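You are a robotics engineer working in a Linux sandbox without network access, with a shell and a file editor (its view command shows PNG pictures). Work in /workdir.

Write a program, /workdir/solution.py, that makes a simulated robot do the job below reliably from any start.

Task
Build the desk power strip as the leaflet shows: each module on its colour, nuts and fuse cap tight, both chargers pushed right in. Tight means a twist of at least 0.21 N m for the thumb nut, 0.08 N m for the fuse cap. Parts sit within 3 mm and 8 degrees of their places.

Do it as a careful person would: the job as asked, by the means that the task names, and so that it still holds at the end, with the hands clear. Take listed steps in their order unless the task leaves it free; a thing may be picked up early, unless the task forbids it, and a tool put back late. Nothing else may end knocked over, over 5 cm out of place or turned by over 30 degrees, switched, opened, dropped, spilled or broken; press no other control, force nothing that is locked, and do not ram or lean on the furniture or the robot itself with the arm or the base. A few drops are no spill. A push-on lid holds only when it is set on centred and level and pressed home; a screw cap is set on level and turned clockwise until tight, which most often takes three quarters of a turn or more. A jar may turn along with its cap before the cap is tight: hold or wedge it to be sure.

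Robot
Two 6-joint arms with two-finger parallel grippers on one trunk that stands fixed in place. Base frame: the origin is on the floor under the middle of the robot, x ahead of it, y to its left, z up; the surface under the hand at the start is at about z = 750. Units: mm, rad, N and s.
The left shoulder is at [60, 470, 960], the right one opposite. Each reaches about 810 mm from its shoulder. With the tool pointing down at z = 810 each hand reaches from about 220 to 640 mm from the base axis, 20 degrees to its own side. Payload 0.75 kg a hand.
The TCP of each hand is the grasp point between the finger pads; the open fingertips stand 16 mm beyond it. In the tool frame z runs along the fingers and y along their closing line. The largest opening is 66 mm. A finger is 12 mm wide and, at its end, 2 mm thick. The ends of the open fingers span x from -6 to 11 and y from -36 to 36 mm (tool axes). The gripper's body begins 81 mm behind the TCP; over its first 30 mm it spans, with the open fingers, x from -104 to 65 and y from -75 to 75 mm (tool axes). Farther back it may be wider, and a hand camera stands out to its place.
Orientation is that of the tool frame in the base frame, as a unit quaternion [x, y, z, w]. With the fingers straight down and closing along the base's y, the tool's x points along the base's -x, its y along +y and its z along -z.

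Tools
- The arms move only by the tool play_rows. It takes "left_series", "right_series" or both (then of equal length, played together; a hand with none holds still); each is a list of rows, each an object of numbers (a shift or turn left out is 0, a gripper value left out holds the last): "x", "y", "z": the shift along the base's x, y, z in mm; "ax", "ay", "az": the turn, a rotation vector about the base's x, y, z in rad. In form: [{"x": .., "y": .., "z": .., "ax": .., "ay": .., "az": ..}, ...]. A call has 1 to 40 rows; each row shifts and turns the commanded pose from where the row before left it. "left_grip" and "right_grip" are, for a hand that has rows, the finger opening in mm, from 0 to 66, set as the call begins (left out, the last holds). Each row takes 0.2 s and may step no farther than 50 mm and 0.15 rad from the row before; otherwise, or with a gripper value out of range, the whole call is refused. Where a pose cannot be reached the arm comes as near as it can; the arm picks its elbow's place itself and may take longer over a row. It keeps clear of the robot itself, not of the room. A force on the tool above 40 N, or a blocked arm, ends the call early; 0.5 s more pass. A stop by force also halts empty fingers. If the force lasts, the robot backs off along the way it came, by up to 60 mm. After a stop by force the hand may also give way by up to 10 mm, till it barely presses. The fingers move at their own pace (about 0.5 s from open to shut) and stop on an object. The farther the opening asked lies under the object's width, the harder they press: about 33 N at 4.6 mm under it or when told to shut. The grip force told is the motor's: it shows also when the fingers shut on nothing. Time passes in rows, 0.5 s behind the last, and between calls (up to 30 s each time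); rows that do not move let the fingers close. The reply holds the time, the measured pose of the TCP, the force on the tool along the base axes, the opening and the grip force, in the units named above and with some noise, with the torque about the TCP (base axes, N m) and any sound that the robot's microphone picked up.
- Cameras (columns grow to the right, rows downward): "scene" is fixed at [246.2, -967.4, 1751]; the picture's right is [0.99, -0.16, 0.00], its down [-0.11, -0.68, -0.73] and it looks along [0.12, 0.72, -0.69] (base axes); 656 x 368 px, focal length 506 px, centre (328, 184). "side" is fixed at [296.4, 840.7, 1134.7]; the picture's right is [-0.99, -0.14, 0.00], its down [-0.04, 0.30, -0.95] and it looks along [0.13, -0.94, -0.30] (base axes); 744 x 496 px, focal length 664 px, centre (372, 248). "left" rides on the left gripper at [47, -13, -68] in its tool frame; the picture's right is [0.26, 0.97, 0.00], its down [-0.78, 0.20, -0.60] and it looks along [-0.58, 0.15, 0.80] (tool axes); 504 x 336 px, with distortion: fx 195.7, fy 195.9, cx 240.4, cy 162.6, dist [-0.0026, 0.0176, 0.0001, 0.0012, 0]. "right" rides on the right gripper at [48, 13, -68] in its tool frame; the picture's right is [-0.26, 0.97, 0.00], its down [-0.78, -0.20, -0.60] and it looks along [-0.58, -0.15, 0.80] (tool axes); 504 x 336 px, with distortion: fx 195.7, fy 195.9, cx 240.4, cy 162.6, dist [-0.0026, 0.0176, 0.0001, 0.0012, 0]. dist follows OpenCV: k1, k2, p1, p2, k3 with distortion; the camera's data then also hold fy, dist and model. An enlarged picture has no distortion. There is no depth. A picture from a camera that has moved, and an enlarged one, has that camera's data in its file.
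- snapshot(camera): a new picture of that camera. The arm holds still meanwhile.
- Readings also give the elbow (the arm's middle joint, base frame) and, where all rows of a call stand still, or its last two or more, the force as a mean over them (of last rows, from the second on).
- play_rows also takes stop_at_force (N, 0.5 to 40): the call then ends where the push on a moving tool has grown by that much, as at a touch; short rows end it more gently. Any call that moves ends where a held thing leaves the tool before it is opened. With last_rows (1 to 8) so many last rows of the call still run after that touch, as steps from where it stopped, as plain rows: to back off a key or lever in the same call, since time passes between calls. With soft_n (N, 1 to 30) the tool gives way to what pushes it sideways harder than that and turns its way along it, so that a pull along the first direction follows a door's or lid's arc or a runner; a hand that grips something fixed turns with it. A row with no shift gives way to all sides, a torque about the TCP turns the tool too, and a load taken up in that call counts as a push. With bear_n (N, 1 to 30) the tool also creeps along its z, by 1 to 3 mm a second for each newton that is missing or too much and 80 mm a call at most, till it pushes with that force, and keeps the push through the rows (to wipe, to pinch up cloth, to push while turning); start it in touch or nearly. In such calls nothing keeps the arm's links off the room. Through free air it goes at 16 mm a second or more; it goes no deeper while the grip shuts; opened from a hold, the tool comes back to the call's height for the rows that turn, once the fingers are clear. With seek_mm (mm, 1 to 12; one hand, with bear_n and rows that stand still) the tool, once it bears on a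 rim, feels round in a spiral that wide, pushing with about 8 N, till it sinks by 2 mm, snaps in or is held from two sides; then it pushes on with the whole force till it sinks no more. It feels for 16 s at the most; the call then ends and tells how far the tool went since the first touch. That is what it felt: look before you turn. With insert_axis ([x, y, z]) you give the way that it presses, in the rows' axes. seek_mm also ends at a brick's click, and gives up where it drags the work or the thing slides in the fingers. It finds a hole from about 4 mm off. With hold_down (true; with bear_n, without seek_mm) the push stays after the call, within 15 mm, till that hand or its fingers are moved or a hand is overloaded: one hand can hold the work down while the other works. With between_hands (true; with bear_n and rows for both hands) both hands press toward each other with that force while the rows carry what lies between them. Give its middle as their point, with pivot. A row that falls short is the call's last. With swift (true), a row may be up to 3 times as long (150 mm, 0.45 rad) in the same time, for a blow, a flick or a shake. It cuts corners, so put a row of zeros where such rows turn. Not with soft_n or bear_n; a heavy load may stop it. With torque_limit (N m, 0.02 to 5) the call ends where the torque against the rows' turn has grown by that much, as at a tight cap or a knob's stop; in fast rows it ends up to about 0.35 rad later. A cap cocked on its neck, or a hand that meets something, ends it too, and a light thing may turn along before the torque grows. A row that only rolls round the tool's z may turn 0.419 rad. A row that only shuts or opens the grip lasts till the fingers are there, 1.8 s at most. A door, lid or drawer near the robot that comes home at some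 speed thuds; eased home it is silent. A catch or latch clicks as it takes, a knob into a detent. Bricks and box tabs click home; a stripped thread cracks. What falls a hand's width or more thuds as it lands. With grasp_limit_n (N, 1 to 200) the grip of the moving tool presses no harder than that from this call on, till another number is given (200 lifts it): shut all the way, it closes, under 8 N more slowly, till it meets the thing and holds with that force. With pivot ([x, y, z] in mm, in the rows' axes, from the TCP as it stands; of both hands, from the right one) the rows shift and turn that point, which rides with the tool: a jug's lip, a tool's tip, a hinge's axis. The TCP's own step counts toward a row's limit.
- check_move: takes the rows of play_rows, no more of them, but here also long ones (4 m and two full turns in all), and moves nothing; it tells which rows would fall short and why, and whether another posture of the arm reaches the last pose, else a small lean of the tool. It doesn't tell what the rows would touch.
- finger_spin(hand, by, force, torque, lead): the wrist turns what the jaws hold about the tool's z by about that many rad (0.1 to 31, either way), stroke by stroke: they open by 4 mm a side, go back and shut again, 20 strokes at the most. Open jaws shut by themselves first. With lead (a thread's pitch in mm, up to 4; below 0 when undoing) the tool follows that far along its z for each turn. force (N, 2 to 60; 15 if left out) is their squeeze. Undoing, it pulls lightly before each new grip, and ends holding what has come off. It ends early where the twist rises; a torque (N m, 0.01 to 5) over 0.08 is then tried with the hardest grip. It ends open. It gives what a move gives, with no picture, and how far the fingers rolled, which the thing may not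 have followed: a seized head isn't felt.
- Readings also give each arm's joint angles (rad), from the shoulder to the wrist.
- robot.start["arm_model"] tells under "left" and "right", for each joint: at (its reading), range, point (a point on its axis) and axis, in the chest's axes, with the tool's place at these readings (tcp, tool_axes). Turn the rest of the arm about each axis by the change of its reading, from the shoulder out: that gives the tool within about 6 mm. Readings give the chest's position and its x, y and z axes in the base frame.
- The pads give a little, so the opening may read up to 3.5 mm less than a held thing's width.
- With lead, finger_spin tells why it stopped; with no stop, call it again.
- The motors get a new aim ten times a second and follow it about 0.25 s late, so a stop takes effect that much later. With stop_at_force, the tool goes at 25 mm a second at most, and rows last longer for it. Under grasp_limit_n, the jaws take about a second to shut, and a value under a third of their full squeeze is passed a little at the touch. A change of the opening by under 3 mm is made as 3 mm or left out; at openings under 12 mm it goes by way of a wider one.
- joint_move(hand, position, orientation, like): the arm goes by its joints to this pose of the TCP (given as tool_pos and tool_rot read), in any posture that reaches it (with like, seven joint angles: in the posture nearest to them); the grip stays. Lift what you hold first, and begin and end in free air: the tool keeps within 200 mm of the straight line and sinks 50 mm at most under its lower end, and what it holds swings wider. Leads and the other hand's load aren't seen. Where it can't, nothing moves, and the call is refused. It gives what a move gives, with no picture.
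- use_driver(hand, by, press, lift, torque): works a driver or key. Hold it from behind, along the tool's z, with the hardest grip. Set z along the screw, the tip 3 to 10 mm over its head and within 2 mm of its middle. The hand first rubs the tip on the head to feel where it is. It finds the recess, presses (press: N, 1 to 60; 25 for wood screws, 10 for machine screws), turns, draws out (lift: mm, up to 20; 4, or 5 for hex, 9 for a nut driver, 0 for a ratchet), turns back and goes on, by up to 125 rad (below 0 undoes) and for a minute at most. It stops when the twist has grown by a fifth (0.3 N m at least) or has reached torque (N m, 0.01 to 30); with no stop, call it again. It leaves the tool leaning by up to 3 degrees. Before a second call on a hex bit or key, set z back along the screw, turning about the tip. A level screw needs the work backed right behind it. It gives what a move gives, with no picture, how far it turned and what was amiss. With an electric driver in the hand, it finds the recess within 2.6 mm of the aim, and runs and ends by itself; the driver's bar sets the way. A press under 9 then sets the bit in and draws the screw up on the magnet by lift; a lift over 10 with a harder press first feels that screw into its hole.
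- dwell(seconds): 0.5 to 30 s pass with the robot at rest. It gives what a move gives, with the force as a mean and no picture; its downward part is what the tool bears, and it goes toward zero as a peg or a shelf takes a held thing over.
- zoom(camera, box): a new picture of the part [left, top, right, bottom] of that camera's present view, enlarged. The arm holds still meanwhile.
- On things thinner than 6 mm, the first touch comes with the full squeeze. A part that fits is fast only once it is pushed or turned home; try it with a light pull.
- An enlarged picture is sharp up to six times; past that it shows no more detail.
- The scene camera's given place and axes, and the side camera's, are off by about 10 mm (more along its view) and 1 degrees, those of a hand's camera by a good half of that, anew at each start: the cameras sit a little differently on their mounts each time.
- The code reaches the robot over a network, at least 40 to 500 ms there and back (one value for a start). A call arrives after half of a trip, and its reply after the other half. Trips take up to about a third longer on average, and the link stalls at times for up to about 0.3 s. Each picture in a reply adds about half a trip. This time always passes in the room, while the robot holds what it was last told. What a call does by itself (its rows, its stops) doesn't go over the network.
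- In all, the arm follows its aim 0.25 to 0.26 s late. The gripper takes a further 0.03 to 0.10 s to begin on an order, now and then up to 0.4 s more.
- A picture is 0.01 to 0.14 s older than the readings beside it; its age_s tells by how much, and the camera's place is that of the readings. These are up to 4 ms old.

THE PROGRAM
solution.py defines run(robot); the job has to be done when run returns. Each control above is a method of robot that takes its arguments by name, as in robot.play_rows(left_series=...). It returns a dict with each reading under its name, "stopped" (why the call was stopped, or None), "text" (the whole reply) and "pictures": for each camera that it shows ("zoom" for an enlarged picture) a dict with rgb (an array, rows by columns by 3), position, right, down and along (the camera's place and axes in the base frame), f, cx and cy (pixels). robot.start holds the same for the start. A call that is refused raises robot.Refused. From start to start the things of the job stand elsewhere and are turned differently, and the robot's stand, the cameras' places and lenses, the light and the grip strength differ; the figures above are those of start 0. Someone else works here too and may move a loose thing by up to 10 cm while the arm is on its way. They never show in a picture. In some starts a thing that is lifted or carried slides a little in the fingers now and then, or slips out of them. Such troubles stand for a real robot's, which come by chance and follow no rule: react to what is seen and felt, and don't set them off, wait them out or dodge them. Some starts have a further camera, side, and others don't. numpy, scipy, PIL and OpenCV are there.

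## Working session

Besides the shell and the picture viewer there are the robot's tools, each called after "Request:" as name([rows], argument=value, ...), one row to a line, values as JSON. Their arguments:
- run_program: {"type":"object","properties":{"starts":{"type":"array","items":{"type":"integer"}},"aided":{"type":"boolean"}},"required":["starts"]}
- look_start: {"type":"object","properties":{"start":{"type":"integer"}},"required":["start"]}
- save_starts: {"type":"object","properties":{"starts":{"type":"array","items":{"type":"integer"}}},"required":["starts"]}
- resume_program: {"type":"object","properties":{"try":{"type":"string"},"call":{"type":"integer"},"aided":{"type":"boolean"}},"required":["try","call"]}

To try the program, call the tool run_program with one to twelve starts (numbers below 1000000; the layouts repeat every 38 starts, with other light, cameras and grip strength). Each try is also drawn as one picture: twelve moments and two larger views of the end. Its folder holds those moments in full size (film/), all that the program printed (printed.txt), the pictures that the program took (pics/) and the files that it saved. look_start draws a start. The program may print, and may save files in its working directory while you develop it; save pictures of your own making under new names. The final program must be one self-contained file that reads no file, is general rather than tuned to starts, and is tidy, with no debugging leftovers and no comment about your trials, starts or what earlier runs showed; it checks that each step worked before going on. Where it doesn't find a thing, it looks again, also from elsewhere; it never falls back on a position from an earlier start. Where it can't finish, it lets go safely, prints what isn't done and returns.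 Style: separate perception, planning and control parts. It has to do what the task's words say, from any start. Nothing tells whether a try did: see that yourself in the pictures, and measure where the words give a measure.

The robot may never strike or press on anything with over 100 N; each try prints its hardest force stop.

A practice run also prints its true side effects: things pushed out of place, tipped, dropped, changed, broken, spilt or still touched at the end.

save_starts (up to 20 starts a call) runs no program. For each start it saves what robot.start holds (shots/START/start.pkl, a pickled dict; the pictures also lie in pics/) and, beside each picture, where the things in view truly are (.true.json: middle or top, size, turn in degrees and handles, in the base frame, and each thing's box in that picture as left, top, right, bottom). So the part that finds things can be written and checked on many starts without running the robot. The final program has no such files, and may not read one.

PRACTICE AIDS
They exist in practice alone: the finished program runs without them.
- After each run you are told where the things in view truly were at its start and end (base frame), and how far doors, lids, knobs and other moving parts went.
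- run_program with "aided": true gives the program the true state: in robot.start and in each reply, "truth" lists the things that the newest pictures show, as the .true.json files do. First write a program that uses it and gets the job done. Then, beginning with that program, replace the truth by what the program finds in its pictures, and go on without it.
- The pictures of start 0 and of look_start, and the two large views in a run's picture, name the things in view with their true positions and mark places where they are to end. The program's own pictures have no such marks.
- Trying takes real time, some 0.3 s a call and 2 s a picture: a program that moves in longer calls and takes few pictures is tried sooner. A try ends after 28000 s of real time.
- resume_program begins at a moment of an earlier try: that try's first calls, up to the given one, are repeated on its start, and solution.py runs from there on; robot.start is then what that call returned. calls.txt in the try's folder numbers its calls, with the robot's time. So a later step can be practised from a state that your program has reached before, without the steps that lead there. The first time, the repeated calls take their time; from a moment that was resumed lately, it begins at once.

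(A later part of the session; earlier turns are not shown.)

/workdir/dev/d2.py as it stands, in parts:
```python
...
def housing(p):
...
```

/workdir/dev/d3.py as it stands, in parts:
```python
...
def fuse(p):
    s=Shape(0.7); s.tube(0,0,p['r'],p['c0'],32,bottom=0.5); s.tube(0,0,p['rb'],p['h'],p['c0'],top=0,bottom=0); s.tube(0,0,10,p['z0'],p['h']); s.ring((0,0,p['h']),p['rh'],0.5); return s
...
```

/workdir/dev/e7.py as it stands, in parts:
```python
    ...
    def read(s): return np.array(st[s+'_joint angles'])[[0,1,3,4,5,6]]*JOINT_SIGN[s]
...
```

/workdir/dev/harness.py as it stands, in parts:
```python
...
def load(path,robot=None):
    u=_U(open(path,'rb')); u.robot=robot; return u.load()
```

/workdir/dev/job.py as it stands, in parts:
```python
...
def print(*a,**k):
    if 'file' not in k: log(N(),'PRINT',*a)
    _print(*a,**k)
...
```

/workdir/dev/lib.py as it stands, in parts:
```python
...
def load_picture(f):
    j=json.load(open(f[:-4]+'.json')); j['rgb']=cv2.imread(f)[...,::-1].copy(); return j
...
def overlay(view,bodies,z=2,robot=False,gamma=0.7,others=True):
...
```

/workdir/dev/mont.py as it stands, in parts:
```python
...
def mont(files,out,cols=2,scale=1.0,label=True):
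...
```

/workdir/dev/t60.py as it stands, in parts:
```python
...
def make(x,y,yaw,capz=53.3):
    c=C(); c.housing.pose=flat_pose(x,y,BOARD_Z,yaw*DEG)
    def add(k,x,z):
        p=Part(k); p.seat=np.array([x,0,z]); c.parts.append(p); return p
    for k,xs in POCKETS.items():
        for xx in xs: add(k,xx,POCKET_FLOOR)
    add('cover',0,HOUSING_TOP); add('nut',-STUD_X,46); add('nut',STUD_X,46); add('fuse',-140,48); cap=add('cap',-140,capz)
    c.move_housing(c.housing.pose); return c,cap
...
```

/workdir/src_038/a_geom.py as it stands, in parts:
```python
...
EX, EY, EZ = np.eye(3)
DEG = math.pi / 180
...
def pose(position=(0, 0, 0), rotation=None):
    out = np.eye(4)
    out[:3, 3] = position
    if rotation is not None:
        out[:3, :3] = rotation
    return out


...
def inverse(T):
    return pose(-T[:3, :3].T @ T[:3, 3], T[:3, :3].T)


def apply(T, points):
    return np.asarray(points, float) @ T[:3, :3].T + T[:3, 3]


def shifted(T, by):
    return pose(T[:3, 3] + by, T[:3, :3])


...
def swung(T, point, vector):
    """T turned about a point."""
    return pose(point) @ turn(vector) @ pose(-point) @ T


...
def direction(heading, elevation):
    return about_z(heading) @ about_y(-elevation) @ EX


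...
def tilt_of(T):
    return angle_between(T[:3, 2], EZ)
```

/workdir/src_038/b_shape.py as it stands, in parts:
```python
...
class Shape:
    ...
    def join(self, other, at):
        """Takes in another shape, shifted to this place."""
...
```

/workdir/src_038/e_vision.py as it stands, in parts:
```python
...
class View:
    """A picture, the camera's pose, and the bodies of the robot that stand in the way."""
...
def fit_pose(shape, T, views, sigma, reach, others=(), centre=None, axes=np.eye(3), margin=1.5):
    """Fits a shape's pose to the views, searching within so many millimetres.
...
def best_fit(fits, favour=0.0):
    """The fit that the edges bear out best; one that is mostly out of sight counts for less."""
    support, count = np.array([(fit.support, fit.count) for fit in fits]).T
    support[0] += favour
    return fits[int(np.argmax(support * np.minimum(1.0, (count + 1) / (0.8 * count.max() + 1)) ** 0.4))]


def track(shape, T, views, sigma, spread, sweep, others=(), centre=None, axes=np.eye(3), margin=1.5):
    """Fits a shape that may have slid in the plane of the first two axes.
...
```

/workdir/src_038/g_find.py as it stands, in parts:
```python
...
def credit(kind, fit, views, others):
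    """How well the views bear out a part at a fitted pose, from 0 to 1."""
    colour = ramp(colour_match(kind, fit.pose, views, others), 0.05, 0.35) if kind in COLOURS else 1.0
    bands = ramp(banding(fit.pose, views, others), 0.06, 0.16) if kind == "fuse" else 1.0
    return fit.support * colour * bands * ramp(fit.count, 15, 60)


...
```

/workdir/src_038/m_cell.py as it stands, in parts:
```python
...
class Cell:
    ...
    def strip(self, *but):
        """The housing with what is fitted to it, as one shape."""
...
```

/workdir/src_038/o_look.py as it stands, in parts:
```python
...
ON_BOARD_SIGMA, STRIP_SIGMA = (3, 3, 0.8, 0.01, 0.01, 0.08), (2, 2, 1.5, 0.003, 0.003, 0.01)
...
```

View /tmp/m.png

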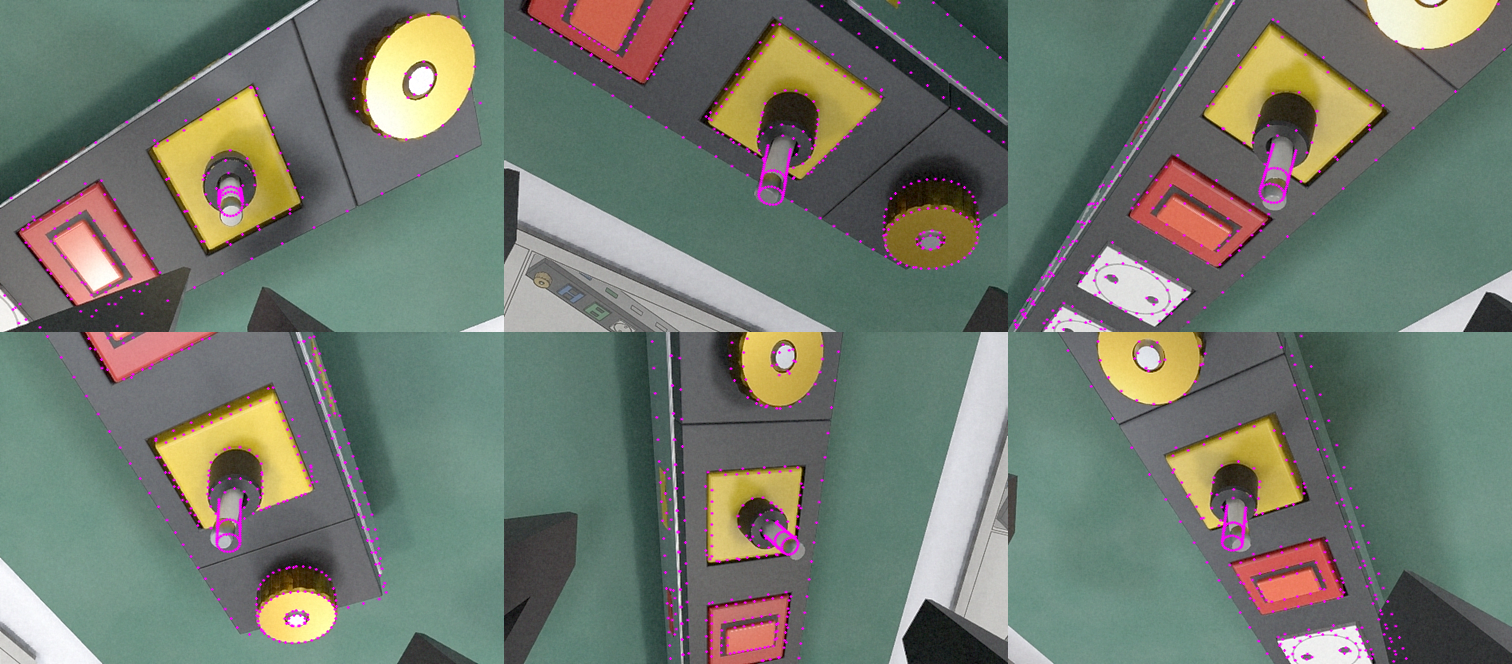

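```bash
cd /workdir; export OMP_NUM_THREADS=1; cat > dev/t62.py <<'EOF'
__name__='x'
exec(open('/workdir/dev/t60.py').read())
ims=[]
def test(run,ns,x,y,yaw,tag):
  for n in ns:
    v=View(load_picture(f'runs/{run}/pics/{n}_zoom.png'),'left')
    c,cap=make(x,y,yaw); c.parts.remove(cap); fuse=c.parts[-1]
    best=None
    for dx in (-20,0,20):
      for dy in (-20,0,20):
        f=track(c.strip(fuse),shifted(c.housing.pose,np.array([dx,dy,0.])),[v],(10,10,6,.05,.05,.08),16,0.1,[],(-140,0,45))
        if best is None or f.support*min(1,f.count/150)>best.support*min(1,best.count/150): best=f
    v.pose=c.housing.pose@inverse(best.pose)@v.pose
    fs=track(c.strip(fuse),c.housing.pose,[v],STRIP_SIGMA,14,0.04,[fuse.body],(-140,0,45))
    others=[(c.strip(fuse),fs.pose)]; T=fs.pose@pose(fuse.seat); out=[]
    fits=[fit_pose(fuse.shape,T,[v],(0.6,0.6,1,0.004,0.004,0.01),2,others),
          fit_pose(fuse.shape,T,[v],(0.6,0.6,1,0.06,0.06,0.01),3.5,others,(0,0,7))]
    leans=[T]+[swung(T,apply(T,7*EZ),0.09*direction(k*math.tau/6,0)) for k in range(6)]
    fits.append(best_fit([fit_pose(fuse.shape,S,[v],(0.6,0.6,1,0.03,0.03,0.01),2,others) for S in leans]))
    for fit in fits:
        out.append('sup %.2f cr %.2f tilt %.0f dz %.1f'%(fit.support,credit('fuse',fit,[v],others),tilt_of(fit.pose)/DEG,(apply(inverse(fs.pose),fit.pose[:3,3])-fuse.seat)[2]))
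    print(tag,n,'strip %.2f |'%fs.support,' | '.join(out),flush=True)
    ims.append(overlay(v,[(fuse.shape,fit.pose)]+others,1))
test('038_start194',(655,659,661,663,673,675),442,-14.5,-90.7,'leaning')
test('038_start194',(635,636,534,561),442,-14.5,-90.7,'empty')
test('036_start154',(654,666),454.5,-76.5,-89.2,'upright')
mont(ims,'/tmp/m.png',4,0.8)
EOF
time python3 dev/t62.py
```

```text
leaning 655 strip 0.67 | sup 0.63 cr 0.00 tilt 0 dz -2.0 | sup 0.66 cr 0.00 tilt 1 dz -1.9 | sup 0.81 cr 0.68 tilt 3 dz 0.4
leaning 659 strip 0.68 | sup 0.44 cr 0.44 tilt 0 dz 0.9 | sup 0.85 cr 0.85 tilt 10 dz -0.8 | sup 0.84 cr 0.84 tilt 9 dz -0.7
leaning 661 strip 0.69 | sup 0.43 cr 0.42 tilt 0 dz -0.4 | sup 0.70 cr 0.70 tilt 5 dz 1.4 | sup 0.76 cr 0.76 tilt 9 dz -0.6
leaning 663 strip 0.71 | sup 0.29 cr 0.29 tilt 0 dz 0.5 | sup 0.56 cr 0.56 tilt 9 dz 1.8 | sup 0.82 cr 0.82 tilt 10 dz -2.0
leaning 673 strip 0.65 | sup 0.72 cr 0.00 tilt 0 dz -0.8 | sup 0.76 cr 0.00 tilt 4 dz -2.5 | sup 0.86 cr 0.86 tilt 8 dz 0.1
leaning 675 strip 0.70 | sup 0.40 cr 0.40 tilt 0 dz -0.7 | sup 0.48 cr 0.48 tilt 10 dz 0.1 | sup 0.84 cr 0.84 tilt 10 dz -1.5
empty 635 strip 0.66 | sup 0.43 cr 0.33 tilt 0 dz -0.4 | sup 0.47 cr 0.27 tilt 7 dz 0.8 | sup 0.51 cr 0.08 tilt 7 dz 0.4
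empty 636 strip 0.72 | sup 0.41 cr 0.34 tilt 0 dz -0.6 | sup 0.39 cr 0.32 tilt 1 dz -0.3 | sup 0.90 cr 0.75 tilt 10 dz 1.8
empty 534 strip 0.57 | sup 0.36 cr 0.00 tilt 0 dz -0.1 | sup 0.38 cr 0.00 tilt 5 dz -0.2 | sup 0.39 cr 0.00 tilt 2 dz -0.5
empty 561 strip 0.69 | sup 0.38 cr 0.00 tilt 0 dz -0.7 | sup 0.36 cr 0.00 tilt 4 dz -1.8 | sup 0.39 cr 0.00 tilt 9 dz -0.8
upright 654 strip 0.42 | sup 0.00 cr 0.00 tilt 0 dz 0.0 | sup 0.00 cr 0.00 tilt 0 dz 0.0 | sup 0.00 cr 0.00 tilt 0 dz 0.0
upright 666 strip 0.41 | sup 0.52 cr 0.52 tilt 0 dz -0.9 | sup 0.74 cr 0.02 tilt 10 dz -0.7 | sup 0.69 cr 0.69 tilt 7 dz 0.2
real	0m17.260s
user	0m16.312s
sys	0m0.932s
```

View /tmp/m.png

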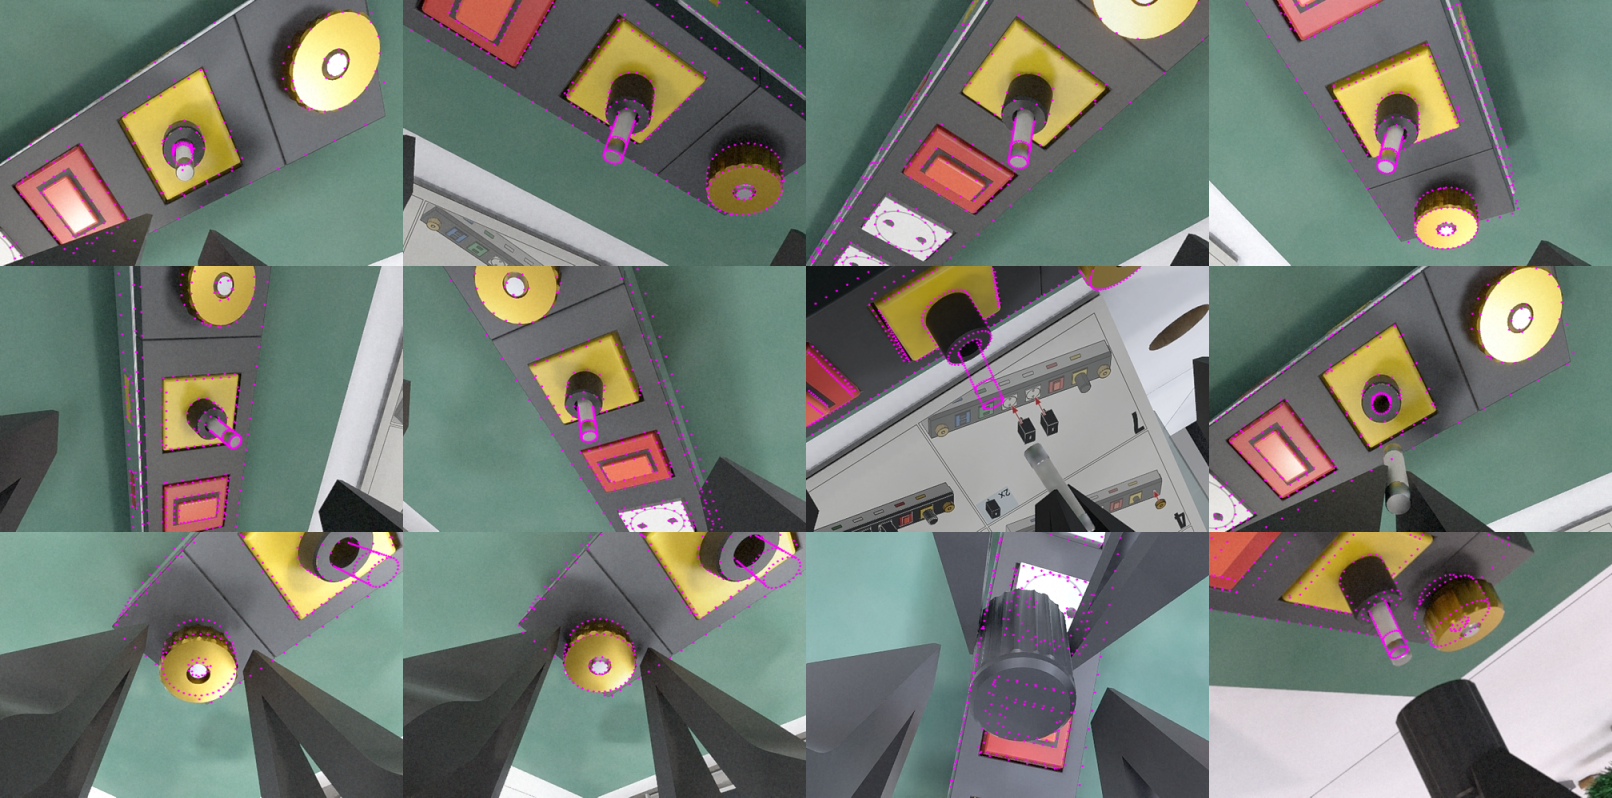

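```bash
cd /workdir; export OMP_NUM_THREADS=1; cat > /tmp/t63.py <<'EOF'
import pickle,glob,sys
for f in sorted(glob.glob('/workdir/runs/*/log.pkl'))[::-1]:
    h=open(f,'rb'); seq=[]; n=0
    while True:
        try: e=pickle.load(h)
        except Exception: break
        n+=1; tr=e.get('truth')
        if tr is None:
            if n>60 and not seq and f.find('035')<0: break
            continue
        th=tr.get('things',[]) if isinstance(tr,dict) else tr
        cap=[t for t in th if isinstance(t,dict) and t.get('name')=='fuse cap' and 'centre' in t]
        for t in th:
            if isinstance(t,dict) and t.get('name')=='fuse' and 'tilt' in t and 817<t['centre'][2]<823:
                s=(round(t['tilt']),'capped' if cap and 820<cap[0]['centre'][2]<829 else '')
                if not seq or seq[-1]!=s: seq.append(s)
    if seq: print(f.split('/')[-2],seq[:12],flush=True)
EOF
timeout 60 python3 /tmp/t63.py; grep -n -A12 "def cap_shape\|def fuse_shape" src/d_kit.py | head -50; grep -n "NECK_TOP" src/d_kit.py; grep -l -E "sight_fitted fuse [lr] .*sup 0.(39 84|52 88)" runs/03*/dev.txt
```

```text
035_start148 [(1, ''), (0, ''), (0, 'capped'), (0, ''), (1, 'capped'), (0, 'capped'), (1, 'capped'), (0, 'capped'), (1, 'capped'), (0, 'capped'), (1, 'capped'), (0, 'capped')]
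035_start147 [(179, ''), (180, ''), (180, 'capped'), (180, ''), (180, 'capped'), (179, 'capped'), (180, 'capped'), (179, 'capped'), (180, 'capped'), (179, 'capped'), (180, 'capped')]
035_start146 [(179, ''), (180, ''), (180, 'capped'), (179, 'capped'), (180, 'capped')]
035_start141 [(2, ''), (0, ''), (9, '')]
035_start128 [(2, ''), (179, ''), (180, ''), (180, 'capped')]
035_start125 [(0, ''), (179, ''), (180, ''), (180, 'capped'), (179, ''), (180, ''), (180, 'capped'), (172, 'capped'), (180, 'capped'), (179, 'capped'), (180, 'capped'), (179, 'capped')]
035_start121 [(0, ''), (179, ''), (180, ''), (180, 'capped'), (180, ''), (180, 'capped'), (179, 'capped'), (180, 'capped')]
035_start114 [(177, ''), (180, ''), (180, 'capped')]
033_start81 [(90, ''), (1, ''), (0, ''), (1, 'capped'), (0, 'capped'), (1, 'capped'), (0, 'capped'), (1, 'capped'), (0, 'capped'), (10, 'capped'), (9, 'capped'), (8, 'capped')]
033_start54 [(0, ''), (178, ''), (180, ''), (180, 'capped')]
134:def fuse_shape():
135-    shape = Shape(0.8, 2.0)
136-    shape.tube(0, 0, 3.15, 0, 32, top=1.5, bottom=1.5)
137-    for z in (6, 26):
138-        shape.ring((0, 0, z), 3.15, 0.5)
139-    return shape
140-
141-
142-def fuse_body_shape():
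143-    """The white part of the fuse, between its metal ends."""
144-    shape = Shape(0.8, 2.0)
145-    shape.tube(0, 0, 3.15, 8, 24)
146-    return shape
--
149:def cap_shape():
150-    shape = Shape(1.2)
151-    shape.tube(0, 0, 13.2, 2, 31, top=0, bottom=0)
152-    shape.prism(0, 0, 12.5, 0, 34.5)
153-    shape.prism(0, 0, 11.4, 34.5, 35.7)
154-    for z, radius, weight in ((35.7, 11.4, 1.0), (34.5, 12.8, 0.6), (0, 12.5, 1.0), (0, 8.85, 1.0)):
155-        shape.ring((0, 0, z), radius, weight)
156-    return shape
157-
158-
159-def charger_shape():
160-    shape = Shape(1.2)
161-    shape.block((0, 0, PIN_LENGTH + 20), (26, 36, 40), 4.0)
13:MODULE_TOP, NECK_TOP, COVER_THICKNESS = 34.0, 48.0, 12.0
29:            "fuse": Fitting("fuse module", POCKET_FLOOR + NECK_TOP, 48.0, 48.0),
30:            "cap": Fitting("fuse module", POCKET_FLOOR + NECK_TOP, 53.3, 49.0),
107:        shape.tube(0, 0, 8, MODULE_TOP, NECK_TOP - 0.6, top=0)
108:        shape.ring((0, 0, NECK_TOP), 7.4, 0.5)
109:        shape.ring((0, 0, NECK_TOP), 3.9)
runs/032_start39/dev.txt
Traceback (most recent call last):
  File "/tmp/t63.py", line 7, in <module>
    n+=1; tr=e.get('truth')
             ^^^^^
AttributeError: 'list' object has no attribute 'get'
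```

```bash
cd /workdir && cmp solution.py solution_038.txt && echo same && wc -l solution.py && python3 -c "import ast;ast.parse(open('solution.py').read());print('ok')" && grep -n -i -E "open\(|start ?[0-9]|trial|truth|debug|TODO|pickle" solution.py | head -20
```

```text
same
3066 solution.py
ok
```

```bash
cd /workdir && ls -d */ | head -50; ls -d */*038* *038* 2>/dev/null | head -30
```

```text
dev/
pics/
runs/
shots/
src/
src_032/
src_034/
src_035/
src_036/
src_038/
start0/
runs/038_start175
runs/038_start181
runs/038_start183
runs/038_start187
runs/038_start188
runs/038_start189
runs/038_start190
runs/038_start194
runs/038_start196
runs/038_start201
runs/038_start204
runs/038_start217
solution_038.txt
src_038
```

```bash
cd /workdir/runs && ls 038_start188 | head; for d in 038_start*; do echo "== $d"; cat $d/printed.txt | cut -c1-160 | head -30; done; grep -n -i -E "stop|force" 038_start188/calls.txt | cut -c1-260 | head -40
```

```text
calls.txt
film
film.png
pics
printed.txt
solution.py
== 038_start175
Trying again: the network module is not where it was.
The power strip is built.
== 038_start181
The power strip is built.
== 038_start183
Trying again: the socket module is not where it was.
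Trying again: the cap is not in the fingers as it was.
The power strip is built.
== 038_start187
The power strip is built.
== 038_start188
Trying again: the housing is not where it was.
Trying again: the fingers missed the nut.
The power strip is built.
== 038_start189
The power strip is built.
== 038_start190
Trying again: the switch module is not where it was.
The power strip is built.
== 038_start194
Trying again: the fuse does not sit right.
Trying again: the fuse is not to be found.
Trying again: the fuse is not to be found.
Trying again: the fuse is not to be found.
Trying again: the fuse is not to be found.
Giving up: a part is lost.
Not done: cap, charger, charger, fuse.
== 038_start196
Trying again: the fingers missed the nut.
The power strip is built.
== 038_start201
The power strip is built.
== 038_start204
The power strip is built.
== 038_start217
The power strip is built.
```

```bash
cd /workdir/runs && head -5 038_start188/calls.txt | cut -c1-200; wc -l 038_start188/calls.txt; cmp 038_start188/solution.py ../solution.py && echo "tested file = final file"; sed -n 1,40p ../solution.py
```

```text
1 3.0 s play_rows
2 5.4 s play_rows
3 5.5 s snapshot
4 8.7 s play_rows
5 8.7 s snapshot
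837 038_start188/calls.txt
tested file = final file
"""Builds the desk power strip: modules, cover, thumb nuts, fuse, fuse cap and chargers, in the leaflet's order.

The file runs from the bottom layer to the top one:
  models      geometry, the arms' kinematics, the shapes of the kit and the robot
  perception  poses fitted to the edges in pictures, the calibration of arms and cameras, the search for parts
  planning    free ways, grasps, and each part's route through the hands to its seat
  control     the arms, and the skills of looking, handling and fitting, each of which checks its own result
  the job     the leaflet's steps, and what to do after trouble
"""

import collections
import copy
import functools
import itertools
import math

import cv2
import numpy as np
from scipy.optimize import linear_sum_assignment
from scipy.sparse.csgraph import dijkstra
from scipy.spatial import ConvexHull
from scipy.spatial.transform import Rotation

cv2.setNumThreads(1)

# ======================================================================================
# Geometry. Lengths are in mm, angles in rad, poses are 4 x 4 matrices.
# ======================================================================================

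EX, EY, EZ = np.eye(3)
DEG = math.pi / 180


def unit(v):
    v = np.asarray(v, float)
    return v / np.maximum(np.linalg.norm(v, axis=-1, keepdims=True), 1e-12)


def norm(v):
    return float(np.linalg.norm(v))
```

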